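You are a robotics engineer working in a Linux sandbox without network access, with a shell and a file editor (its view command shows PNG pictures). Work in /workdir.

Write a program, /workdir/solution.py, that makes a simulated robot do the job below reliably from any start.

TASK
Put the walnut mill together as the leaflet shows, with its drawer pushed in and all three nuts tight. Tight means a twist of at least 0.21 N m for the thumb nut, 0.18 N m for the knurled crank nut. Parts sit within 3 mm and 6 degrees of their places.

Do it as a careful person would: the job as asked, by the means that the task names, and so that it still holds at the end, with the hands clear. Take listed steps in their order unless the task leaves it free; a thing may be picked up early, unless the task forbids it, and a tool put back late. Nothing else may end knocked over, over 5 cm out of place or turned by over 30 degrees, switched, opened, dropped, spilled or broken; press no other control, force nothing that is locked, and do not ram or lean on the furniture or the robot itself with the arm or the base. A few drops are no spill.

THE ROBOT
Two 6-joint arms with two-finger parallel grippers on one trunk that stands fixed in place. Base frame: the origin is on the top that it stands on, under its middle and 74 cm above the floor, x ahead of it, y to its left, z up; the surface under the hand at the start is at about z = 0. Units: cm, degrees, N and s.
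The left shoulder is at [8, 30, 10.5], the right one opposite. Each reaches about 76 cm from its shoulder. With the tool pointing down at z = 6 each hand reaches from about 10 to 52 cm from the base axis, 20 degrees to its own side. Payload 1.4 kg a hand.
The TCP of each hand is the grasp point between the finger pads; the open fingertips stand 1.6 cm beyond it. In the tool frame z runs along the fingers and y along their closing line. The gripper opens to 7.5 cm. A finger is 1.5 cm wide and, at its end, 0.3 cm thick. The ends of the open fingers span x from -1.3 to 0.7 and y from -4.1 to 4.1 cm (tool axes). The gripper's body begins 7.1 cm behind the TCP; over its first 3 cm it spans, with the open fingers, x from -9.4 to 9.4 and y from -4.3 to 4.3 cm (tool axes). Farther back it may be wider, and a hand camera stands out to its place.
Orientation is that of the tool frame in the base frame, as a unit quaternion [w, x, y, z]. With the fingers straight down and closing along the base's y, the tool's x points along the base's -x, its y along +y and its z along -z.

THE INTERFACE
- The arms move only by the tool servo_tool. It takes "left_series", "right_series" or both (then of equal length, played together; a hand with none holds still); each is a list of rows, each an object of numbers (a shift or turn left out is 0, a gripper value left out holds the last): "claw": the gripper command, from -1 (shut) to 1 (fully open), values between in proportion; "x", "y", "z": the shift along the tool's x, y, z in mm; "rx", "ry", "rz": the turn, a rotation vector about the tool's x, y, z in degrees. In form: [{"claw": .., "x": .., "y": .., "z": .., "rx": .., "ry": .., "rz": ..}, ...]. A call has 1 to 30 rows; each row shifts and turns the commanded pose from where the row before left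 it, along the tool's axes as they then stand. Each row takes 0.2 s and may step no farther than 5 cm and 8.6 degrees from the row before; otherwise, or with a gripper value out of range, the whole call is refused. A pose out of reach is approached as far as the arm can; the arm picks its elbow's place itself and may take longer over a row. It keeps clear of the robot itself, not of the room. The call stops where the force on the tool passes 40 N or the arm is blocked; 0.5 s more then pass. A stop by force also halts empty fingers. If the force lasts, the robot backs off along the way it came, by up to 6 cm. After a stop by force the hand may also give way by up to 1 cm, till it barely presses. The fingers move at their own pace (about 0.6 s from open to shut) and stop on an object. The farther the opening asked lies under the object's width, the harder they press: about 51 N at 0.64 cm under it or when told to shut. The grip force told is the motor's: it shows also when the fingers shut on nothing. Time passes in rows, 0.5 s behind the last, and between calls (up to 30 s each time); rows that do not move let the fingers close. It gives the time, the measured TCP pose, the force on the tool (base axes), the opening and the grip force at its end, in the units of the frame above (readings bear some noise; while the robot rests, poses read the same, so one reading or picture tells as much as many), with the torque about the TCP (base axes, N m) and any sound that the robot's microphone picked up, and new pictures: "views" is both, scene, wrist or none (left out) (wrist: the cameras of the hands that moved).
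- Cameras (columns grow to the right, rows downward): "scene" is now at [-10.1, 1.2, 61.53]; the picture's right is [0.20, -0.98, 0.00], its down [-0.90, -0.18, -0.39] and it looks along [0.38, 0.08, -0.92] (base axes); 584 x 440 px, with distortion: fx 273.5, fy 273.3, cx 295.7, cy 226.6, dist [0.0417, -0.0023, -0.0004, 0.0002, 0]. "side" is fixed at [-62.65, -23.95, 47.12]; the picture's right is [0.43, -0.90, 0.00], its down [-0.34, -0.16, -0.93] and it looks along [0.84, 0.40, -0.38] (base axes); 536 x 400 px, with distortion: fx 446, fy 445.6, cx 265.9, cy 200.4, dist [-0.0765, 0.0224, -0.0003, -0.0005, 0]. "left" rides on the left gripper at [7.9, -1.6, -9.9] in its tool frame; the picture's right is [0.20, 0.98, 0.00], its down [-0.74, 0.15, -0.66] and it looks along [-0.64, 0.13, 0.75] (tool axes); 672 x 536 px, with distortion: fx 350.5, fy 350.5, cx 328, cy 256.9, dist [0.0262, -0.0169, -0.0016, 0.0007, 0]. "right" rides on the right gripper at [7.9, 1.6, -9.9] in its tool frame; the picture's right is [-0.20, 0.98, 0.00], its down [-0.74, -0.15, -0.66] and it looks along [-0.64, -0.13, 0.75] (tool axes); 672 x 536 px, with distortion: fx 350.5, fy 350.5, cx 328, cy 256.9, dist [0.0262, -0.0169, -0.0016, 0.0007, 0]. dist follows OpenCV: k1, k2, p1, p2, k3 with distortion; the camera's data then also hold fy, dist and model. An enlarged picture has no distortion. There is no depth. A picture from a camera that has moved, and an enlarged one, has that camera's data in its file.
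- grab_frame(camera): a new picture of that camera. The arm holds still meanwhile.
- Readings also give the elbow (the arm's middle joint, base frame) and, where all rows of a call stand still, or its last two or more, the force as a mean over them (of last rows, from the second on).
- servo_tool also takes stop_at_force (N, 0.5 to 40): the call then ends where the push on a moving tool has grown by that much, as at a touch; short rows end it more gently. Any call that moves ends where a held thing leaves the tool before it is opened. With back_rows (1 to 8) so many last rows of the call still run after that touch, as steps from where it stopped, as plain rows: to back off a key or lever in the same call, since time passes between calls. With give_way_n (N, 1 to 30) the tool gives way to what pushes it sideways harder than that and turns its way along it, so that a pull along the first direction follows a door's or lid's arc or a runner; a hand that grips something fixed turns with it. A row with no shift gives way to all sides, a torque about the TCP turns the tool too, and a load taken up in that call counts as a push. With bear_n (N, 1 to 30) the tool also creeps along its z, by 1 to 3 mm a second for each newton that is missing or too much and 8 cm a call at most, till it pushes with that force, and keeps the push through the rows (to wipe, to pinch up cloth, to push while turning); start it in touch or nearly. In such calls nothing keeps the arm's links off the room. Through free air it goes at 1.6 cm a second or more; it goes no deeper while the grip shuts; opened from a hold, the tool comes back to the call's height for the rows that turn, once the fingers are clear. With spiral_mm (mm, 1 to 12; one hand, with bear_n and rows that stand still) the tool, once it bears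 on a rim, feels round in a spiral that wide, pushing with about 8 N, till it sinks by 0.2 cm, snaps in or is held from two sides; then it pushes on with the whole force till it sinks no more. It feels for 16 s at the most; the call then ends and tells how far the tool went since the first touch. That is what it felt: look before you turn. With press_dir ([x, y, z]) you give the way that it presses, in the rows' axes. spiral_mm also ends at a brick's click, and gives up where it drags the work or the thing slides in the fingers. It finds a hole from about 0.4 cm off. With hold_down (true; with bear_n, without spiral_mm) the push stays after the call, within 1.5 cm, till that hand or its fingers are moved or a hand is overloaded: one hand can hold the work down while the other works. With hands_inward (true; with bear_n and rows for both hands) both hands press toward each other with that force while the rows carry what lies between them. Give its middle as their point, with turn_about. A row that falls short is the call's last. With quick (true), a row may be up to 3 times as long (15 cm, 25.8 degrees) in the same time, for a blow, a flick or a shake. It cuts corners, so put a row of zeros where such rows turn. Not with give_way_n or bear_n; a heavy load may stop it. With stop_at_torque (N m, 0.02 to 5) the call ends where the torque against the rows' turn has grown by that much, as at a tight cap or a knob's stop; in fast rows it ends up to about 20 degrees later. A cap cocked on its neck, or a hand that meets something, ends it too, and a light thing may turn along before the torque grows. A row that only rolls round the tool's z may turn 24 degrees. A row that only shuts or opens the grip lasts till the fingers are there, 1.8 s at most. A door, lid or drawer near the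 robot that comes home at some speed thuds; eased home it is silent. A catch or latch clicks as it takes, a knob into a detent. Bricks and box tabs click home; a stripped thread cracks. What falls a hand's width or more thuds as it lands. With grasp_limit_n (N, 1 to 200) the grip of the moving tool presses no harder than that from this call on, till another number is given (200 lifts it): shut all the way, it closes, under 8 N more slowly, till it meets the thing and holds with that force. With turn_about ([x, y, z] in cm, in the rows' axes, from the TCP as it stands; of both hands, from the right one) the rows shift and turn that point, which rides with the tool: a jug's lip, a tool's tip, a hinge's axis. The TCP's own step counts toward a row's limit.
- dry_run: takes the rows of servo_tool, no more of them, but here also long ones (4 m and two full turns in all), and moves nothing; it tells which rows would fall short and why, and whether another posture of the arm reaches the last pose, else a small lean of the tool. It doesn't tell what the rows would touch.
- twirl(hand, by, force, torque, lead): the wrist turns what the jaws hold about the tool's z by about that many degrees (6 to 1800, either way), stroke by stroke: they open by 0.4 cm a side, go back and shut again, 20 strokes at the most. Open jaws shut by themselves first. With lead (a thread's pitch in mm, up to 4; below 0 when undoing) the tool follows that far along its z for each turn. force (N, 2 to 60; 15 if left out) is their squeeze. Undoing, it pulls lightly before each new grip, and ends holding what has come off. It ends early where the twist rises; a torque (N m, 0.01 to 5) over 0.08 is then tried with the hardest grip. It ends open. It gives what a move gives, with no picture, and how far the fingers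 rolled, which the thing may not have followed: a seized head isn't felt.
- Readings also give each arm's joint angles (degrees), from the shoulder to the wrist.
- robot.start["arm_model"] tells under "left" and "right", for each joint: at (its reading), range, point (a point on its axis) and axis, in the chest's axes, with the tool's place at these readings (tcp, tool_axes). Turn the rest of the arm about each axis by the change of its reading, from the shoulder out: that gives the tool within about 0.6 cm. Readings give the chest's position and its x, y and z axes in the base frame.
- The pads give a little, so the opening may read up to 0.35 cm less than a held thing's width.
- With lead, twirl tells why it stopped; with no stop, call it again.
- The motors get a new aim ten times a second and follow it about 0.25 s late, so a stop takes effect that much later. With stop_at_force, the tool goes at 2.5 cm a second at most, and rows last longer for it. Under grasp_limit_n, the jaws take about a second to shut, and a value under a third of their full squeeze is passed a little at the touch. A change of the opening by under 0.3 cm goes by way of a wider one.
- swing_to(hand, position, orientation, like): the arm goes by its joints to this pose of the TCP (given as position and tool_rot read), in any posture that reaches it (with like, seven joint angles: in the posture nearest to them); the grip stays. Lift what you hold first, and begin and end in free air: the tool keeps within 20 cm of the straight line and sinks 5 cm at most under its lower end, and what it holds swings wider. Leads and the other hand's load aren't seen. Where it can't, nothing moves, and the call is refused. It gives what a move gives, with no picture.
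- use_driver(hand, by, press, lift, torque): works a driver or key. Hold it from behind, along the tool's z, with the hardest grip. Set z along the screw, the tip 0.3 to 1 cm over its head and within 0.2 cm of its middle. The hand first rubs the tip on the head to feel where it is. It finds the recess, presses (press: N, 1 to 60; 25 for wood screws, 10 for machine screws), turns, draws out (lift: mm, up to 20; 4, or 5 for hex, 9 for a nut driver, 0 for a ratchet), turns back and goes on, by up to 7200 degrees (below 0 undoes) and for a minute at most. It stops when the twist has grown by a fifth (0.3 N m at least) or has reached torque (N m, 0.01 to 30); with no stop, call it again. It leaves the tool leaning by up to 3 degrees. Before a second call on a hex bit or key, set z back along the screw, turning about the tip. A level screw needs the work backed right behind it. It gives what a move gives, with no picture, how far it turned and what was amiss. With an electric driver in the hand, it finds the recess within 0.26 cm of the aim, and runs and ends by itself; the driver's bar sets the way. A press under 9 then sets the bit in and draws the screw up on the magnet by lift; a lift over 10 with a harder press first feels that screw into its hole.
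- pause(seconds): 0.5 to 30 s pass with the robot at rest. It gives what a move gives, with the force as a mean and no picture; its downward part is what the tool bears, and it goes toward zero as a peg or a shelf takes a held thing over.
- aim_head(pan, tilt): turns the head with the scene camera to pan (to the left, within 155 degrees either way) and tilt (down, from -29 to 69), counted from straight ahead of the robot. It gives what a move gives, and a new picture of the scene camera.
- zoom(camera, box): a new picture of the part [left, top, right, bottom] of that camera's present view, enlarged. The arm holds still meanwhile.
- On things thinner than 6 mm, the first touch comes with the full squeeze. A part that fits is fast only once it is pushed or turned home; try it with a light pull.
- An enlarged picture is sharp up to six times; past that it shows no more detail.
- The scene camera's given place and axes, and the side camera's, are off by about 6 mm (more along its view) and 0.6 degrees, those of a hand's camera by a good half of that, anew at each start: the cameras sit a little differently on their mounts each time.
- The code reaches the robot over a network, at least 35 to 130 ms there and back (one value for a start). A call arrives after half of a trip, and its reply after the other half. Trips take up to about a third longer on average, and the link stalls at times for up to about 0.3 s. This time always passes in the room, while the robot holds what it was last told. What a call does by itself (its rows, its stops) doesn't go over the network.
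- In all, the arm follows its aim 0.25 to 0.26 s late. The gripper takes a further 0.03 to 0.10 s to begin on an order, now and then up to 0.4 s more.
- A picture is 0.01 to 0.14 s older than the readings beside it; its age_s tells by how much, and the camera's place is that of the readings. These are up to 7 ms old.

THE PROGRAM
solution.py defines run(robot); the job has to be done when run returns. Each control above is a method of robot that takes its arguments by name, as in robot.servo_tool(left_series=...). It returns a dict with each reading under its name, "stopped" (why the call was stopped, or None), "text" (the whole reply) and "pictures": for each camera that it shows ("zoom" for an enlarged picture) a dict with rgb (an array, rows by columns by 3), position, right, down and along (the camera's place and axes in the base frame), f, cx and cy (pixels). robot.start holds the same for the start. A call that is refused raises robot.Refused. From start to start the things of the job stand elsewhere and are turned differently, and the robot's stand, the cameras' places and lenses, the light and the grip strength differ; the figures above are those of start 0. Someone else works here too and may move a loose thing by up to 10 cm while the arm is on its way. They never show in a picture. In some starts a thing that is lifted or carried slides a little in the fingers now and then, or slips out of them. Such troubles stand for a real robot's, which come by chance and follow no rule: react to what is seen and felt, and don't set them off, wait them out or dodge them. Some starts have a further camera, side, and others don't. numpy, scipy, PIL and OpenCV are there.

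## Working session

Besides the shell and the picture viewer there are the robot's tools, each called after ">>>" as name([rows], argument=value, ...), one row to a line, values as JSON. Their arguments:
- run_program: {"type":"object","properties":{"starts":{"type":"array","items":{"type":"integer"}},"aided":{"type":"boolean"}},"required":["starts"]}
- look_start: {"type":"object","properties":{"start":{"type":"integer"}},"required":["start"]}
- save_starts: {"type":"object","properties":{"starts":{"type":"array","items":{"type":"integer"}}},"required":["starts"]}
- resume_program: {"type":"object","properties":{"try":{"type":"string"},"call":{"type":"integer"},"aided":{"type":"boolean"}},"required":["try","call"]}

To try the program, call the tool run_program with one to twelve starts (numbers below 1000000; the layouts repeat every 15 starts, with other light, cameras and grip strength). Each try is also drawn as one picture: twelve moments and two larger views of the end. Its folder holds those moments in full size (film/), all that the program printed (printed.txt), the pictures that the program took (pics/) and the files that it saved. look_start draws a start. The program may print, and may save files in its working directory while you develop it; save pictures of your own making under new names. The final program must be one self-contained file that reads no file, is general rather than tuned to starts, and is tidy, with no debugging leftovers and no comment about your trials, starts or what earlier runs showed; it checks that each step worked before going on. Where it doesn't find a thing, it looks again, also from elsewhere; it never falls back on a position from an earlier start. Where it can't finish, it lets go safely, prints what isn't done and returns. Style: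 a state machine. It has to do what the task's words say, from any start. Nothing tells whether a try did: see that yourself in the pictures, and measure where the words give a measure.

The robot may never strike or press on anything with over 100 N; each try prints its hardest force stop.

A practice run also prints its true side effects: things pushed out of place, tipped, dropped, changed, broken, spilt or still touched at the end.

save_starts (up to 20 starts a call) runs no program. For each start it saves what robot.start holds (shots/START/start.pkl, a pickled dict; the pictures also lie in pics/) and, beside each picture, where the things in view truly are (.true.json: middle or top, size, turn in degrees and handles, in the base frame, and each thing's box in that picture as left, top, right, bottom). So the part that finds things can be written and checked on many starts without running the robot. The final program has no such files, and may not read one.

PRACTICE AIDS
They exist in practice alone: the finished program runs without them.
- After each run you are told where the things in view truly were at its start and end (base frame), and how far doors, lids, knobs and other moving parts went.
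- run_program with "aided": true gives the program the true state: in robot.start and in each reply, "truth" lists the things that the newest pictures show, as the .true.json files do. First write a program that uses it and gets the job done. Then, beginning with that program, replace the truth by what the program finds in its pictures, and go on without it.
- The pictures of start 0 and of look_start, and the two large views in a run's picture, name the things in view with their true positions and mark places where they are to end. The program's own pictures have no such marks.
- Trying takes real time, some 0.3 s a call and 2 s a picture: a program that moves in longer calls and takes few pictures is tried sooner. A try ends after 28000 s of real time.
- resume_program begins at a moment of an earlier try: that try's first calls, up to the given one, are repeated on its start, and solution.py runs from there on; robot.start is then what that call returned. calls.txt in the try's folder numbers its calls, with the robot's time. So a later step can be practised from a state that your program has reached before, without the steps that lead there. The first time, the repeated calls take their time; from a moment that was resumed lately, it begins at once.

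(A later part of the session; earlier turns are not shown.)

```bash
cd /workdir && cat dev.py truth.py ortho.py mont.py; ls keep exp runs; cat keep/feas.py
```

```text
import glob,pickle,json,sys
for f in sorted(glob.glob('/workdir/src/s*.py')): exec(compile(open(f).read(),f,'exec'))
from mont import mont
from scipy.spatial import cKDTree
np.set_printoptions(precision=2,suppress=True,linewidth=170)
def load(f):
    p={k:(np.array(v) if isinstance(v,list) else v) for k,v in json.load(open(f+'.json')).items()}; p['rgb']=cv2.imread(f+'.png')[:,:,::-1].copy(); return p
def campose(p):
    u,_,v=np.linalg.svd(np.array([p['right'],p['down'],p['along']]).T); return pose(u@v,p['position'])
def mkpic(p,parent=None,frame=None):
    rgb=p['rgb']
    if 'dist' in p:
        K=np.array([[p['f'],0,p['cx']],[0,p['fy'],p['cy']],[0,0,1]]);K2=K.copy();K2[1,1]=p['f']
        rgb=cv2.undistort(rgb,K,np.array(p['dist']),None,K2)
    if frame is None:
        frame=Frame(parent).put(parent,campose(p))
    P=Picture(rgb,p['f'],(p['cx'],p['cy']),frame)
    if 'dist' in p: P.masked[:6]=P.masked[-6:]=1; P.masked[:,:6]=P.masked[:,-6:]=1
    return P
def draw(P,sights,k=1.5,txt=''):
    im=cv2.resize((255*(P.rgb[:,:,::-1]/255)**.6).astype(np.uint8),None,fx=k,fy=k,interpolation=cv2.INTER_CUBIC)
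    for s in sights:
        if s.picture is not P: continue
        px=(P.project(apply(s.body.world,s.points))[0]+.5)*k-.5
        for (u,v),m in zip(np.clip(px,-9,9000),s.matched): cv2.circle(im,(int(u*8),int(v*8)),8,(0,255,0) if m else (0,0,255),-1,cv2.LINE_AA,3)
    cv2.putText(im,txt,(4,18),0,.6,(0,255,255),1,cv2.LINE_AA)
    return im
def calibrate(make,par,fits,bodies,iters=4,sig=.2,width=1.5,fixed=()):
    names=[n for n in par if n not in fixed]; p0=dict(par)
    for it in range(iters):
        keys={(b.key,) if hasattr(b,'key') else () for b in bodies}; kof=lambda b:(b.key,) if hasattr(b,'key') else ()
        SH={k:make(*k,**par) for k in keys}; ALT={k:[make(*k,**{**par,n:par[n]+.01}) for n in names] for k in keys}
        for b in bodies: b.shape=SH[kof(b)]
        H=np.eye(len(names))/sig**2; g=-np.array([par[n]-p0[n] for n in names])/sig**2
        for F in fits:
            F.look(); F.refine((2*width,width))
            A=[];y=[];W=[]
            for s in F.sights:
                px,sl,sc=s.linearise(F.loose); s.probe(px,int(4*width)+3); miss,lk=s.match(px,np.hypot(width,.012*sc))
                rows=np.einsum("nc,nck->nk",s.normal,sl); J=np.zeros((len(px),len(names)))
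                if s.body in bodies:
                    eye=apply(inverse(s.body.world),s.picture.camera.place); sh=SH[kof(s.body)]; alt=ALT[kof(s.body)]
                    def at(shape):
                        P,T,_=shape.edges(eye)
                        d,i=cKDTree(np.c_[P,.3*T]).query(np.c_[s.points,.3*s.tangents],k=4)
                        D=P[i]-s.points[:,None]; Tm=T[i]+s.tangents[:,None]; Tm/=np.linalg.norm(Tm,axis=2,keepdims=True)+1e-9
                        D-=(D*Tm).sum(2,keepdims=True)*Tm
                        D=D[np.arange(len(D)),np.linalg.norm(D,axis=2).argmin(1)]
                        ok=np.linalg.norm(D,axis=1)<.03
                        return ((s.picture.project(apply(s.body.world,s.points+D))[0]-px)*s.normal).sum(1),ok
                    b0,ok0=at(sh)
                    for k,a in enumerate(alt):
                        b1,ok=at(a); J[:,k]=(b1-b0)/.01*ok*ok0
                A.append(np.c_[J,rows]);y.append(miss);W.append(lk/(lk+.2)/(2*np.hypot(.6,.02*sc))**2)
            if not A: continue
            A=np.vstack(A);y=np.concatenate(y);W=np.concatenate(W);n=len(names)
            N=A.T@(A*W[:,None]);b=A.T@(W*y); N[n:,n:]+=np.eye(len(N)-n); b[n:]-=F.state
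            K=N[:n,n:]@np.linalg.inv(N[n:,n:]); H+=N[:n,:n]-K@N[n:,:n]; g+=b[:n]-K@b[n:]
        d=np.linalg.solve(H,g)
        for n,v in zip(names,d): par[n]+=v
    sd=np.sqrt(np.diag(np.linalg.inv(H)))
    print(', '.join(f'{n}={par[n]:.3f}({s*1000:.0f})' for n,s in zip(names,sd)))
    return par
exec(open('/workdir/plot.py').read())

class FakeRobot:
    def __init__(s,start): s.start=start
def draw_balls(im,P,c,r,k=1,col=(0,255,255)):
    px,d=P.project(c)
    for p,dd,rr in zip(px,d,r):
        if dd>rr+1 and abs(p).max()<5000: cv2.circle(im,(int(p[0]*k),int(p[1]*k)),int(k*rr*P.focal/dd),col,1,cv2.LINE_AA)
exec(open('/workdir/truth.py').read())
def truth_of(n):
    n%=15; T=[]
    def add(L):
        for t in L:
            if not any(t['name']==u['name'] and norm(np.subtract(t['centre'],u['centre']))<1 for u in T): T.append(t)
    for f in glob.glob(f'/workdir/runs/00[39]_start{n}/log.pkl'):
        for _,_,r,_ in pickle.load(open(f,'rb')): add(r.get('truth') or [])
    for g in glob.glob(f'/workdir/shots/{n}/pics/*.true.json'):
        j=json.load(open(g)); add(j if isinstance(j,list) else j.get('things',j))
    return T
TN={"spindle block":"block",'walnut mill base':'base','nut drawer':'drawer','burr ring':'burr ring','burr spindle':'spindle','mill hopper':'hopper','bridge bar':'bridge','brass bushing':'bushing','mill crank':'crank','thumb nut':'thumb nut','knurled crank nut':'crank nut'}
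def truth_pose(t):
    k=TN[t['name']]; T=flat_pose(*t['centre'][:2],t['yaw'])
    if k=='base': return T@shift(y=2.55)
    if k=='crank': return T@shift(-4.1)
    if k=='spindle': return shift(*t['centre'])@rot_z(t['yaw']+SPY)@rot_y(t['tilt'])@shift(z=-7.45)
    return T
SPY=-90
def truth_heights(T):
    H=np.zeros(GRID_CELLS[:2]); G=np.stack([*np.indices(GRID_CELLS[:2]),np.zeros(GRID_CELLS[:2])],-1)+GRID_LOW
    for t in T:
        if t['name'] in TN: continue
        L=apply(inverse(flat_pose(*t['centre'][:2],t['yaw'])),G); s=np.array(t['size'])/2
        m=(abs(L[...,0])<s[0]+.5)&(abs(L[...,1])<s[1]+.5); h=np.full(m.shape,t['centre'][2]+s[2]+.5)
        if t['name']=='leaflet': h=np.minimum(h,(L[...,1]+s[1]+1.5)*2.5)
        H=np.maximum(H,m*h)
    return H
exec(open('src/s10_geom.py').read())
import pickle
from mont import mont
def prj(p,X):
    d=np.asarray(X,float)-p['position']
    x=d@p['right']/(d@p['along']);y=d@p['down']/(d@p['along'])
    if 'dist' in p:
        k=p['dist'];r2=x*x+y*y;s=1+k[0]*r2+k[1]*r2*r2
        x,y=x*s+2*k[2]*x*y+k[3]*(r2+2*x*x),y*s+k[2]*(r2+2*y*y)+2*k[3]*x*y
    return np.stack([p['f']*x+p['cx'],p.get('fy',p['f'])*y+p['cy']],-1)
def plane(p,O,U,V,ur,vr,k=60,gam=.6):
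    u=np.arange(ur[0],ur[1],1/k);v=np.arange(vr[1],vr[0],-1/k)
    X=O+u[None,:,None]*U+v[:,None,None]*V
    m=prj(p,X).astype(np.float32)
    im=cv2.remap((255*(p['rgb'][:,:,::-1]/255)**gam).astype(np.uint8),m[...,0],m[...,1],cv2.INTER_CUBIC)
    for a in range(int(ur[0]),int(ur[1])+1):
        for b in range(int(vr[0]),int(vr[1])+1):
            cv2.circle(im,(int((a-ur[0])*k),int((vr[1]-b)*k)),1,(0,0,255),-1)
        cv2.putText(im,str(a),(int((a-ur[0])*k)-4,12),0,.4,(0,255,255))
    for b in range(int(vr[0]),int(vr[1])+1): cv2.putText(im,str(b),(0,int((vr[1]-b)*k)+4),0,.4,(0,255,255))
    return im
import json
def load(f):
    p={k:(np.array(v) if isinstance(v,list) else v) for k,v in json.load(open(f+'.json')).items()}; p['rgb']=cv2.imread(f+'.png')[:,:,::-1].copy(); return p
import sys,cv2,numpy as np
def mont(files,out,cols=2,w=None):
    ims=[cv2.imread(f) if isinstance(f,str) else f for f in files]
    if w: ims=[cv2.resize(i,(w,int(i.shape[0]*w/i.shape[1])),interpolation=cv2.INTER_AREA if w<i.shape[1] else cv2.INTER_CUBIC) for i in ims]
    H=max(i.shape[0] for i in ims);W=max(i.shape[1] for i in ims)
    rows=(len(ims)+cols-1)//cols
    M=np.zeros((rows*H,cols*W,3),np.uint8)
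    for k,i in enumerate(ims):
        i=i.copy()
        if isinstance(files[k],str): cv2.putText(i,files[k].split('/')[-1][:-4],(3,14),0,0.5,(0,255,255),1)
        M[k//cols*H:k//cols*H+i.shape[0],k%cols*W:k%cols*W+i.shape[1]]=i
    cv2.imwrite(out,M)
if __name__=='__main__':
    mont(sys.argv[4:],sys.argv[1],int(sys.argv[2]),int(sys.argv[3]) or None)
exp:
e1.py
e2.py
e3.py
e4.py
e5.py
e6.py
logw.py
mv.py

keep:
armerr.pkl
c1.py
c2.py
c3.py
c4.py
c5.py
feas.py
truths.json

runs:
002_start11
003_start11
004_start11
005_start11
006_start11
006_start26
006_start41
007_start11
007_start26
008_start0
009_start0
009_start1
009_start10
009_start13
009_start14
009_start2
009_start3
009_start4
009_start5
009_start6
009_start7
009_start8
010_start11
010_start26
011_start11
011_start26
011_start41
011_start56
012_start3
012_start7
exec(open('/workdir/dev.py').read())
print({k.name:len(k.grasps[0]) for k in KINDS.values() if k.pinches},len(DRAWER_BY_KNOB.grasps[0]))
for n in map(int,sys.argv[1:]):
    R=FakeRobot(pickle.load(open(f'shots/{n}/start.pkl','rb'))); W=Frame(); T=truth_of(n)
    arms={s:Arm(R,s,W) for s in SIDES}; parts=[]
    for t in T:
        if t['name'] in TN: p=Part(KINDS[TN[t['name']]],W).put(W,truth_pose(t)); p.found=True; parts.append(p)
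    room=Room(arms,parts); room.set_clutter(truth_heights(T)); room.rest={'left':vec(30,-35,100,55,0,0),'right':vec(-30,-35,100,55,0,0)}
    get=lambda k:[p for p in parts if p.kind.name==k]; B=get('base')[0].world; front=-B[:3,1]
    steps=[('drawer',[shift(0,-8.4,1.5)],[UP*.2,front*4.9+UP*.3,front*5.5+UP*3],None),('drawer',[shift(0,-2.2,1.5)],[front*0,front*3],DRAWER_BY_KNOB),
     ('burr ring',[shift(z=9.6)],[UP*0,UP*3],None),('spindle',[shift(z=6.4)],[UP*0,UP*3,UP*7],None),('hopper',[shift(z=10.4)],[UP*0,UP*3,UP*7,UP*12],None),
     ('bridge',[shift(z=15.8)],[UP*0,UP*3,UP*6.7],None),('bushing',[shift(z=15.8)],[UP*0,UP*3,UP*6.7],None),
     ('thumb nut',[shift(5.4,0,16.8)],[UP*0,UP*3.5],None),('thumb nut',[shift(-5.4,0,16.8)],[UP*0,UP*3.5],None),('crank',[flat_pose(0,0,a,19) for a in (20,110,200,290)],[UP*0,UP*3.5],None),('crank nut',[shift(z=19.8)],[UP*0,UP*3],None)]
    out=[];t0=time.time()
    for k,seats,offs,kind in steps:
        c=[p for p in get(k) if p.parent is W or kind]
        if not c: out.append(k[:7]+':?'); continue
        p=c[0]; o=k[:7]+':'
        for it in range(3):
            c=plan_carry(room,p,[B@s for s in seats],offs,kind,*([[UP*0]] if kind else []))
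            if c is None:
                o+='NONE(%s)'%('seat' if any(np.isfinite(Holds(room,a,kind or p.kind,[p.world],LIFT,ignore=[p]).cost.min()) for a in arms.values()) else 'pick'); p.put(get('base')[0],B@seats[0]); break
            tool=c.goal@c.grip; o+=f"{c.arm.side[0].upper()}{c.cost:.0f}"+(f"@{angle_between(tool[:3,2],-UP):.0f}" if c.final else '>')
            p.put(get('base')[0] if c.final else W,c.goal)
            if c.final: break
        out.append(o)
    print(n,f'{time.time()-t0:.0f}s',' '.join(out),flush=True)
```

```bash
cd /workdir && cut -c1-260 runs/012_start3/trace.txt; ls runs/012_start3 runs/012_start3/look runs/012_start3/ck
```

```text
0 STATE prepare burr ring t=0 cpu=0 
1   open<calibrate l 1 pad [40.1  29.57 10.57] lag [ 0.   -0.03 -0.01] w 7.5 F [ 0.1  0.6 -0.2] Tz -0.02 
3   open<calibrate l 1 pad [40.1  29.56 10.57] lag [-0.   -0.04 -0.01] w 4.0 F [ 0.3 -0.1 -0.8] Tz 0.0 
5   open<calibrate r 1 pad [ 30.49 -24.21  11.25] lag [ 0.01 -0.01 -0.  ] w 7.5 F [-0.6 -0.3  0.1] Tz -0.01 
7   open<calibrate r 1 pad [ 30.49 -24.22  11.25] lag [ 0.01 -0.02 -0.  ] w 4.0 F [-0.5 -0.3  0.4] Tz -0.01 
9 STATE survey burr ring t=9 cpu=1 
10   move<travel l 16 pad [30.57 38.96 31.73] lag [-0.02  0.01 -0.06] w 4.0 F [ 2.3 -0.6  5.2] Tz 0.02 
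11   move<travel r 20 pad [ 30.67 -38.82  31.58] lag [ 0.08  0.13 -0.2 ] w 4.0 F [-0.4  0.3 -0.7] Tz 0.05 
13   LOOK True base=0.73 0.7/0.7 dhand [0. 0. 0.] dlocal [-0.11 -0.21  0.    0.    0.    0.41] true-est [-0.2  -0.04  0.  ] tilt 0/0.0
13 STATE choose burr ring t=20 cpu=2 
13 STATE fetch burr ring t=21 cpu=3 burr ring left cost 6.0 final True w 5.2 pad [-0.   0.   1.8] q [  1.  26.  94.  54. -14. -66.] -> [-45.  20.  81.  64.   2.   6.]
14   move<travel l 17 pad [44.64 30.24  7.99] lag [0.14 0.08 0.25] w 7.5 F [-4.   0.9 -1. ] Tz 0.0 
17   LOOK True burr ri=0.77 0.7/0.8/0.8 dhand [-0.18 -0.02  0.08] dlocal [0.05 0.03 0.   0.   0.   0.33] true-est [-0.01 -0.18  0.  ] tilt 0/0.0
18   move<reach l 6 pad [44.79 30.51  3.78] lag [ 0.08 -0.24  0.2 ] w 7.5 F [-0.9  0.   0.4] Tz 0.02 
20   LOOK True burr ri=0.72 0.7/0.7 dhand [ 0.08 -0.09 -0.07] dlocal [ 0.01 -0.01  0.    0.    0.    0.06] true-est [-0.02 -0.19  0.  ] tilt 0/0.0
21   move<reach l 3 pad [44.77 31.06  1.83] lag [-0.05  0.07  0.03] w 7.5 F [-0.1  0.4  0.5] Tz 0.01 
22   move<settle l 1 pad [44.79 31.02  1.73] lag [-0.02  0.02 -0.07] w 7.5 F [-0.2 -0.5  0.7] Tz -0.02 
23   shut<grasp l 2 pad [44.81 31.03  1.67] lag [ 0.02  0.01 -0.06] w 5.13 F [-1.2 -0.7  0.1] Tz 0.03 
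24   move<lift l 6 pad [44.53 30.99  5.58] lag [-0.28 -0.03 -1.09] w 5.13 F [-2.2 -0.2 -5.9] Tz -0.01 off [11.5  28.52 -5.69] rot [  1.69   0.85 119.16]
26   LOOK True burr ri=0.82 0.9/0.8 dhand [-0.02  0.04 -0.01] dlocal [-0.02  0.03 -0.02  0.09 -0.25 -0.35] true-est [ 0.04 -0.16 -0.08] tilt 2/1.9
26 STATE insert burr ring t=41 cpu=5 
27   move<travel l 29 pad [32.97  2.7  13.8 ] lag [-0.07  0.33  0.39] w 5.13 F [ 1.4 -0.9  0.4] Tz 0.0 off [-0.04  0.33  2.5 ] rot [ 0.28 -1.34  0.16]
28   move<lower l 4 pad [32.93  2.46 13.04] lag [-0.12  0.09  0.04] w 5.13 F [-1.1  1.7 -1.6] Tz -0.01 off [-0.12  0.09  1.75] rot [ 0.02 -0.06 -0.1 ]
31   LOOK True burr ri=0.74 base=0.63 0.8/0.7/0.7 dhand [-0.11  0.59 -0.79] dlocal [-0.01  0.01  0.01 -0.1  -0.08 -0.29] true-est [-0.07  0.07  0.03] tilt 1/1.2
32   move<lower l 3 pad [33.09  2.4  12.24] lag [ 0.13  0.12 -0.16] w 5.13 F [-4.9  7.7 -5. ] Tz -0.08 off [0.11 0.13 0.96] rot [ 0.37  0.33 -0.12]
34   LOOK True burr ri=0.79 base=0.66 0.8/0.7 dhand [ 0.07  0.13 -0.03] dlocal [ 0.01  0.02  0.01 -0.23  0.11 -0.37] true-est [-0.03 -0.    0.07] tilt 0/0.5
35   move<settle l 1 pad [33.09  2.31 12.25] lag [ 0.09 -0.05 -0.02] w 5.13 F [ 3.1 -1.2  1.2] Tz -0.01 off [ 0.13 -0.02  0.97] rot [-0.01  0.21  0.06]
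36   move<settle l 1 pad [33.01  2.25 12.29] lag [ 0.03 -0.08  0.03] w 5.13 F [ 6.2 -5.   3.6] Tz -0.05 off [ 0.07 -0.09  1.02] rot [-0.08 -0.27 -0.08]
37   move<settle l 1 pad [32.91  2.25 12.25] lag [-0.06 -0.06 -0.03] w 5.13 F [ 4.5 -4.   1.2] Tz 0.01 off [-0.05 -0.08  0.97] rot [-0.05  0.1   0.04]
38   move<settle l 1 pad [32.92  2.27 12.23] lag [-0.03 -0.04 -0.04] w 5.13 F [1.7 0.5 0.1] Tz 0.0 off [-0.04 -0.06  0.96] rot [-0.05  0.1   0.03]
39   move<settle l 1 pad [32.91  2.28 12.22] lag [-0.03 -0.04 -0.05] w 5.13 F [0.4 0.3 0.2] Tz -0.01 off [-0.04 -0.05  0.95] rot [-0.05  0.1   0.03]
40   press<lower l 5 pad [32.93  2.29 12.22] lag [-0.03 -0.03  0.65] w 5.13 F [ 3.  -1.6  4.3] Tz 0.01 off [-0.02 -0.04  0.94] rot [-0.35 -0.27 -0.02]
41   press<lower l 16 pad [32.93  2.3  12.22] lag [-0.02 -0.02  0.66] w 5.13 F [-0.9  1.   1. ] Tz 0.02 off [-0.01 -0.04  0.94] rot [-0.61 -0.55 -0.08]
42   press<lower l 16 pad [32.92  2.27 12.22] lag [-0.04 -0.05  0.66] w 5.13 F [-1.6  3.6 -0.7] Tz 0.03 off [-0.02 -0.08  0.94] rot [-0.7  -0.51 -0.2 ]
43   move<lower l 4 pad [32.89  2.33 12.91] lag [-0.06  0.01 -0.07] w 5.13 F [-1.5  1.3 -2.2] Tz 0.0 off [-0.07  0.01  1.63] rot [ 0.07  0.03 -0.24]
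46   LOOK True burr ri=0.86 base=0.66 0.9/0.8/0.8 dhand [-0.06 -0.07  0.  ] dlocal [ 0.   -0.01 -0.01 -0.1   0.18 -0.11] true-est [-0.    0.08  0.07] tilt 0/0.3
47   move<lower l 3 pad [32.85  2.28 12.25] lag [-0.07 -0.02 -0.14] w 5.13 F [ 1.3 -0.7 -0.8] Tz -0.01 off [-0.07 -0.01  0.97] rot [ 0.28  0.21 -0.18]
49   LOOK True burr ri=0.87 base=0.63 0.9/0.8 dhand [ 0.01 -0.01 -0.07] dlocal [-0.    0.    0.01  0.07  0.08 -0.1 ] true-est [-0.04  0.06  0.09] tilt 1/0.5
50   move<settle l 1 pad [32.92  2.33 12.17] lag [-0.    0.02 -0.09] w 5.13 F [ 2.6 -3.  -0.5] Tz -0.03 off [-0.02  0.01  0.9 ] rot [0.1  0.09 0.09]
51   move<settle l 1 pad [32.92  2.34 12.15] lag [-0.02  0.01 -0.1 ] w 5.13 F [-0.1  0.1 -2.3] Tz -0.02 off [-0.02  0.01  0.88] rot [0.1  0.09 0.08]
52   move<settle l 1 pad [32.96  2.31 12.24] lag [ 0.02 -0.02 -0.01] w 5.13 F [ 0.4  0.7 -3.2] Tz -0.03 off [ 0.01 -0.02  0.97] rot [ 0.05 -0.02  0.08]
53   press<lower l 5 pad [33.    2.28 12.2 ] lag [ 0.06 -0.05  0.63] w 5.13 F [ 1.4 -2.   1.7] Tz 0.0 off [ 0.06 -0.05  0.93] rot [-0.19 -0.28  0.08]
54   press<lower l 16 pad [32.98  2.26 12.19] lag [ 0.04 -0.06  0.63] w 5.13 F [-0.5  0.  -1.2] Tz -0.02 off [ 0.05 -0.08  0.92] rot [-0.55 -0.51  0.01]
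55   press<lower l 16 pad [33.02  2.18 12.15] lag [ 0.07 -0.14  0.59] w 5.13 F [-1.   1.2 -0.4] Tz 0.01 off [ 0.09 -0.17  0.87] rot [-1.   -0.68 -0.02]
56   move<lower l 4 pad [32.96  2.23 13.27] lag [ 0.02 -0.1   0.31] w 5.13 F [-2.2  2.5 -2.6] Tz -0.03 off [ 0.03 -0.12  2.  ] rot [-0.64 -0.47 -0.  ]
59   LOOK True burr ri=0.85 base=0.69 0.9/0.8/0.8 dhand [-0.08 -0.02  0.05] dlocal [-0.01 -0.   -0.   -0.1  -0.05  0.04] true-est [0.03 0.04 0.06] tilt 1/0.9
60   move<lower l 4 pad [32.8   2.39 12.65] lag [-0.11  0.08  0.27] w 5.13 F [ 0.4 -0.4 -2. ] Tz -0.01 off [-0.12  0.08  1.37] rot [-0.17  0.26 -0.05]
62   LOOK True burr ri=0.88 base=0.64 0.9/0.8 dhand [ 0.05 -0.03 -0.07] dlocal [ 0.    0.01  0.01  0.09 -0.   -0.01] true-est [-0.13  0.08  0.09] tilt 0/0.2
63   move<settle l 1 pad [32.91  2.27 12.29] lag [-0.02 -0.07 -0.04] w 5.13 F [-3.1  4.6 -4.5] Tz -0.05 off [-0.03 -0.05  1.02] rot [ 0.25 -0.28 -0.11]
64   move<settle l 1 pad [33.02  2.4  12.19] lag [ 0.08  0.08 -0.09] w 5.13 F [-5.7  3.1 -4.7] Tz 0.05 off [0.07 0.07 0.92] rot [0.14 0.14 0.06]
65   move<settle l 1 pad [32.98  2.34 12.11] lag [ 0.02 -0.   -0.15] w 5.13 F [ 4.7 -5.   0.9] Tz 0.04 off [0.03 0.02 0.84] rot [0.15 0.15 0.1 ]
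66   move<settle l 1 pad [33.    2.35 12.11] lag [ 0.05  0.01 -0.13] w 5.13 F [-2.4  1.9 -4.4] Tz 0.01 off [0.05 0.03 0.84] rot [0.3  0.21 0.11]
67   move<settle l 1 pad [32.97  2.32 12.15] lag [ 0.01 -0.02 -0.09] w 5.13 F [ 0.9 -0.9 -1.6] Tz 0.01 off [ 0.03 -0.    0.88] rot [ 0.27  0.06 -0.19]
68   press<lower l 4 pad [32.97  2.35 11.64] lag [0.03 0.01 0.07] w 5.13 F [ 1.5 -2.5 -0.2] Tz -0.03 off [0.03 0.01 0.37] rot [-0.18 -0.1  -0.22]
69   press<lower l 2 pad [32.98  2.32 11.41] lag [ 0.04 -0.01  0.34] w 5.13 F [ 2.5 -3.1  1.7] Tz 0.02 off [ 0.04 -0.02  0.14] rot [-0.39 -0.25 -0.13]
70   open<let_go l 1 pad [33.02  2.3  11.38] lag [ 0.08 -0.04  0.31] w 7.5 F [ 1.8 -2.1  1.7] Tz 0.07 
71   move<let_go l 7 pad [32.49  2.89 17.98] lag [ 0.04 -0.07  0.69] w 7.5 F [-1.4  0.6 -1.5] Tz -0.03 
74   LOOK True burr ri=0.85 base=0.68 0.9/0.8/0.9 dhand [-0.05 -0.08  0.1 ] dlocal [-0.07 -0.02  0.   -0.23  0.65 -0.65] true-est [-0.07  0.    0.06] tilt 0/0.3
74 STATE choose spindle t=134 cpu=9 
74 STATE fetch spindle t=137 cpu=12 spindle left cost 7.1 final True w 1.2 pad [ 0. -0.  9.] q [ -6.  17. 121.  65.  15. -32.] -> [-68.   3. 113.  32. -66. -55.]
75   move<travel l 26 pad [24.47 22.16  6.76] lag [-0.16 -0.08  0.1 ] w 3.81 F [ 0.2 -0.8 -0.1] Tz -0.04 
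78   LOOK True spindle=0.73 base=0.92 0.7/0.7/0.8 dhand [-0.09  0.33 -0.06] dlocal [ 0.04  0.14  0.    0.58  0.01 -0.59] true-est [ 0.08 -0.05  0.2 ] tilt 96/97.2
79   move<reach l 6 pad [23.8  22.01  2.65] lag [0.06 0.28 0.1 ] w 3.81 F [0.2 1.4 0.5] Tz 0.0 
81   LOOK True spindle=0.70 base=0.82 0.7/0.7 dhand [0.   0.13 0.02] dlocal [-0.01  0.01 -0.02  0.1   0.04 -0.26] true-est [ 0.09 -0.04  0.19] tilt 96/97.3
82   move<reach l 3 pad [23.36 21.48  0.82] lag [0.01 0.   0.01] w 3.81 F [0.2 1.1 1.2] Tz 0.02 
83   shut<grasp l 2 pad [23.27 21.53  0.78] lag [-0.1   0.05 -0.05] w 1.14 F [-0.5  0.4  1.2] Tz -0.02 
84   move<lift l 6 pad [23.65 21.49  4.97] lag [ 0.38 -0.03 -0.79] w 1.14 F [ 0.2  0.2 -3. ] Tz 0.0 off [-16.94  14.77  -0.38] rot [-32.39  91.2   14.08]
86   LOOK True spindle=0.79 base=0.86 0.7/0.9 dhand [ 0.03 -0.02 -0.09] dlocal [ 0.07  0.04  0.04 -0.26 -0.27 -0.6 ] true-est [-0.02 -0.07  0.14] tilt 96/96.2
86 STATE insert spindle t=159 cpu=14 
88   move<travel l 32 pad [32.61  2.43 21.53] lag [-0.2   0.07 -0.28] w 1.14 F [ 1.1  2.  -2.9] Tz -0.03 off [-0.73  0.16  6.24] rot [0.43 3.07 0.1 ]
90   LOOK True spindle=0.85 base=0.67 0.0/0.8 dhand [0.22 0.18 0.29] dlocal [ 0.03 -0.02 -0.1  -0.1  -0.27 -0.69] true-est [ 0.24  0.11 -0.17] tilt 1/1.9
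91   move<lower l 4 pad [32.99  2.23 21.  ] lag [ 0.08 -0.14  0.1 ] w 1.14 F [ 1.  -5.5  0.9] Tz -0.04 off [ 0.05 -0.13  5.59] rot [ 0.11  0.14 -0.41]
93   LOOK True spindle=0.83 base=0.69 0.0/0.8 dhand [ 0.03 -0.01 -0.04] dlocal [ 0.04  0.   -0.01  0.01 -0.21 -0.53] true-est [ 0.2   0.08 -0.2 ] tilt 2/0.5
94   press<lower l 6 pad [32.98  2.48 20.04] lag [ 0.03  0.09 -0.08] w 1.14 F [ 0.7  1.7 -2.3] Tz -0.04 off [0.05 0.09 4.63] rot [ 0.05 -0.11  0.22]
95   move<lower l 5 pad [33.03  2.56 18.57] lag [0.09 0.17 0.15] w 1.14 F [-1.3 -6.   0.1] Tz 0.06 off [0.11 0.16 3.16] rot [-0.08 -0.18  0.41]
97   LOOK True spindle=0.84 base=0.76 0.0/0.8 dhand [-0.06 -0.07 -0.03] dlocal [ 0.05  0.   -0.    0.03 -0.26 -0.48] true-est [ 0.04  0.12 -0.08] tilt 2/0.3
98   move<lower l 3 pad [32.87  2.28 17.78] lag [-0.1  -0.15 -0.03] w 1.14 F [ 0.  -1.7  2.4] Tz -0.05 off [-0.09 -0.18  2.37] rot [-0.16 -0.06 -0.32]
100   LOOK True spindle=0.84 base=0.75 0.0/0.8 dhand [ 0.09  0.14 -0.01] dlocal [ 0.01  0.   -0.01  0.02 -0.11 -0.37] true-est [ 0.15  0.09 -0.  ] tilt 2/0.1
101   press<lower l 6 pad [33.07  2.46 17.56] lag [0.14 0.07 0.54] w 1.14 F [-0.5  2.7 -0.4] Tz -0.07 off [ 0.21 -0.05  2.14] rot [-0.64 -0.48  0.22]
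102   press<lower l 16 pad [33.17  2.33 17.62] lag [ 0.24 -0.05  0.6 ] w 1.14 F [-2.2 -4.5  1.6] Tz 0.02 off [ 0.44 -0.22  2.2 ] rot [-0.91 -1.25  0.52]
103   press<lower l 16 pad [33.23  2.38 17.61] lag [ 0.3 -0.   0.6] w 1.14 F [-0.4  0.7  0.7] Tz 0.03 off [ 0.56 -0.16  2.2 ] rot [-0.85 -1.67  0.66]
104   move<lower l 4 pad [33.02  2.54 18.28] lag [ 0.08  0.14 -0.14] w 1.14 F [ 1.3  5.1 -4.7] Tz 0.04 off [0.21 0.2  2.86] rot [ 0.4  -0.81  0.35]
106   LOOK True spindle=0.81 base=0.74 0.0/0.8 dhand [-0.01  0.   -0.  ] dlocal [ 0.02  0.01  0.    0.04 -0.15 -0.33] true-est [ 0.08  0.15 -0.01] tilt 3/1.1
107   move<lower l 3 pad [32.92  2.36 17.93] lag [-0.03 -0.05  0.11] w 1.14 F [-0.5  1.  -1.2] Tz 0.02 off [-0.1  -0.04  2.51] rot [ 0.04  0.42 -0.36]
109   LOOK True spindle=0.86 base=0.76 0.0/0.9 dhand [-0.05 -0.09 -0.01] dlocal [ 0.   -0.   -0.    0.   -0.03 -0.32] true-est [ 0.06  0.04 -0.05] tilt 2/0.4
110   move<settle l 1 pad [32.94  2.35 17.59] lag [-0.04 -0.07 -0.17] w 1.14 F [-0.1  2.5 -3.2] Tz -0.04 off [-0.13 -0.18  2.17] rot [-0.54  0.42 -0.14]
111   move<settle l 1 pad [32.99  2.42 17.61] lag [-0.   -0.   -0.09] w 1.14 F [ 0.   1.9 -2.3] Tz -0.02 off [-0.02  0.    2.19] rot [0.13 0.07 0.15]
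112   press<lower l 4 pad [33.07  2.36 17.61] lag [ 0.08 -0.08  0.59] w 1.14 F [-1.2 -7.3  2.8] Tz -0.02 off [ 0.13 -0.13  2.19] rot [-0.27 -0.39 -0.03]
113   press<lower l 16 pad [33.09  2.4  17.58] lag [ 0.09 -0.04  0.56] w 1.14 F [ 0.2  0.7 -0.7] Tz -0.01 off [ 0.18 -0.11  2.17] rot [-0.42 -0.57 -0.  ]
114   press<lower l 16 pad [33.25  2.49 17.6 ] lag [0.25 0.06 0.58] w 1.14 F [ 0.  -2.9  1.4] Tz 0.0 off [0.4  0.01 2.18] rot [-0.26 -0.97  0.21]
115   move<lower l 4 pad [33.12  2.65 18.51] lag [0.12 0.21 0.09] w 1.14 F [ 0.3  1.8 -2.2] Tz 0.05 off [0.2  0.27 3.09] rot [ 0.42 -0.49  0.18]
117   LOOK True spindle=0.83 base=0.79 0.0/0.8 dhand [ 0.01  0.02 -0.03] dlocal [ 0.04  0.01  0.    0.03 -0.15 -0.3 ] true-est [ 0.05  0.12 -0.02] tilt 3/0.8
118   move<lower l 3 pad [32.99  2.42 18.04] lag [ 0.01 -0.01  0.22] w 1.14 F [-0.4  2.2 -1.9] Tz 0.01 off [-0.02 -0.07  2.62] rot [-0.35  0.14 -0.04]
120   LOOK True spindle=0.84 base=0.76 0.0/0.8 dhand [0.03 0.01 0.01] dlocal [-0.01 -0.   -0.01 -0.01 -0.02 -0.3 ] true-est [0.1  0.09 0.02] tilt 2/0.3
121   move<settle l 1 pad [32.99  2.42 17.94] lag [0.02 0.   0.15] w 1.14 F [ 0.   1.  -0.6] Tz 0.03 off [ 0.   -0.03  2.52] rot [-0.22  0.12 -0.16]
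122   move<settle l 1 pad [32.97  2.36 17.61] lag [ 0.   -0.06 -0.15] w 1.14 F [ 1.   6.4 -3. ] Tz -0.06 off [-0.02 -0.04  2.19] rot [ 0.13  0.16 -0.06]
123   press<lower l 4 pad [33.04  2.31 17.6 ] lag [ 0.08 -0.1   0.57] w 1.14 F [-0.8 -4.   3.8] Tz -0.03 off [ 0.19 -0.17  2.18] rot [-0.32 -0.74  0.1 ]
124   press<lower l 16 pad [33.07  2.3  17.59] lag [ 0.11 -0.1   0.57] w 1.14 F [ 1.4  0.8 -0.1] Tz 0.01 off [ 0.31 -0.3   2.17] rot [-1.13 -1.32  0.34]
125   press<lower l 16 pad [33.14  2.26 17.57] lag [ 0.18 -0.14  0.56] w 1.14 F [-0.6  0.5  1. ] Tz -0.06 off [ 0.43 -0.3   2.16] rot [-0.91 -1.62  0.47]
126   move<lower l 4 pad [32.95  2.47 18.28] lag [-0.03  0.05 -0.14] w 1.14 F [ 0.3  1.4 -3.2] Tz 0.04 off [0.1  0.06 2.86] rot [ 0.1  -0.77  0.28]
128   LOOK True spindle=0.81 base=0.76 0.0/0.8 dhand [ 0.    0.01 -0.04] dlocal [ 0.02 -0.   -0.    0.   -0.08 -0.27] true-est [0.04 0.13 0.03] tilt 3/0.8
129   move<lower l 3 pad [32.85  2.33 17.94] lag [-0.11 -0.1   0.11] w 1.14 F [-0.6  0.8 -1.5] Tz -0.01 off [-0.19 -0.15  2.51] rot [-0.35  0.44 -0.14]
131   LOOK True spindle=0.83 base=0.78 0.0/0.8 dhand [-0.06 -0.02  0.01] dlocal [ 0.    0.01  0.    0.02  0.   -0.22] true-est [0.03 0.11 0.03] tilt 1/0.5
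132   move<settle l 1 pad [32.87  2.32 17.71] lag [-0.08 -0.09 -0.05] w 1.14 F [-1.7 -0.4  0.7] Tz 0.05 off [-0.18 -0.17  2.29] rot [-0.34  0.42 -0.42]
133   move<settle l 1 pad [32.91  2.47 17.58] lag [-0.05  0.05 -0.14] w 1.14 F [ 0.1  2.5 -2.3] Tz 0.0 off [-0.14  0.07  2.16] rot [ 0.22  0.42 -0.01]
134   move<settle l 1 pad [33.05  2.38 17.67] lag [ 0.08 -0.06 -0.02] w 1.14 F [ 0.8  2.1 -3.4] Tz -0.02 off [ 0.05 -0.08  2.25] rot [-0.22  0.11  0.07]
135   move<settle l 1 pad [32.97  2.37 17.63] lag [-0.03 -0.06 -0.08] w 1.14 F [-0.5 -1.6 -1. ] Tz -0.01 off [-0.01 -0.07  2.2 ] rot [-0.05 -0.03  0.05]
136   move<settle l 1 pad [33.    2.41 17.64] lag [ 0.02 -0.02 -0.06] w 1.14 F [-0.9 -2.4 -0.9] Tz -0.01 off [ 0.02 -0.04  2.22] rot [-0.05 -0.03  0.05]
137   press<lower l 5 pad [33.08  2.39 17.57] lag [ 0.11 -0.04  0.55] w 1.14 F [ 0.  -0.7 -0.4] Tz -0.04 off [ 0.15 -0.1   2.15] rot [-0.31 -0.32 -0.16]
138   press<lower l 16 pad [33.12  2.4  17.58] lag [ 0.15 -0.02  0.56] w 1.14 F [-0.2 -1.4  0. ] Tz -0.06 off [ 0.22 -0.08  2.16] rot [-0.26 -0.48  0.  ]
139   press<lower l 16 pad [33.19  2.51 17.6 ] lag [0.21 0.09 0.58] w 1.14 F [ 0.3  0.2 -0.4] Tz -0.05 off [0.34 0.12 2.18] rot [ 0.28 -0.83  0.06]
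139 Traceback (most recent call last):
  File "solution.py", line 1732, in run
    while state: enter(JOB,state); state=state()
                                         ~~~~~^^
  File "solution.py", line 1614, in insert
    self.lower(arm, self.seat, step.gates, step.mouth)
    ~~~~~~~~~~^^^^^^^^^^^^^^^^^^^^^^^^^^^^^^^^^^^^^^^^
  File "solution.py", line 1535, in lower
    raise Setback(f"the {part.kind.name} does not go on")
<run_path>.Setback: the spindle does not go on

runs/012_start3:
calls.txt
ck
film
film.png
log.pkl
look
pics
printed.txt
solution.py
trace.txt

runs/012_start3/ck:
0000_prepare.pkl
0009_survey.pkl
0013_choose.pkl
0013_fetch.pkl
0026_insert.pkl
0074_choose.pkl
0074_fetch.pkl
0086_insert.pkl
0139_end.pkl

runs/012_start3/look:
0013.jpg
0013.pkl
0017.jpg
0017.pkl
0020.jpg
0020.pkl
0026.jpg
0026.pkl
0031.jpg
0031.pkl
0034.jpg
0034.pkl
0046.jpg
0046.pkl
0049.jpg
0049.pkl
0059.jpg
0059.pkl
0062.jpg
0062.pkl
0074.jpg
0074.pkl
0078.jpg
0078.pkl
0081.jpg
0081.pkl
0086.jpg
0086.pkl
0090.jpg
0090.pkl
0093.jpg
0093.pkl
0097.jpg
0097.pkl
0100.jpg
0100.pkl
0106.jpg
0106.pkl
0109.jpg
0109.pkl
0117.jpg
0117.pkl
0120.jpg
0120.pkl
0128.jpg
0128.pkl
0131.jpg
0131.pkl
```

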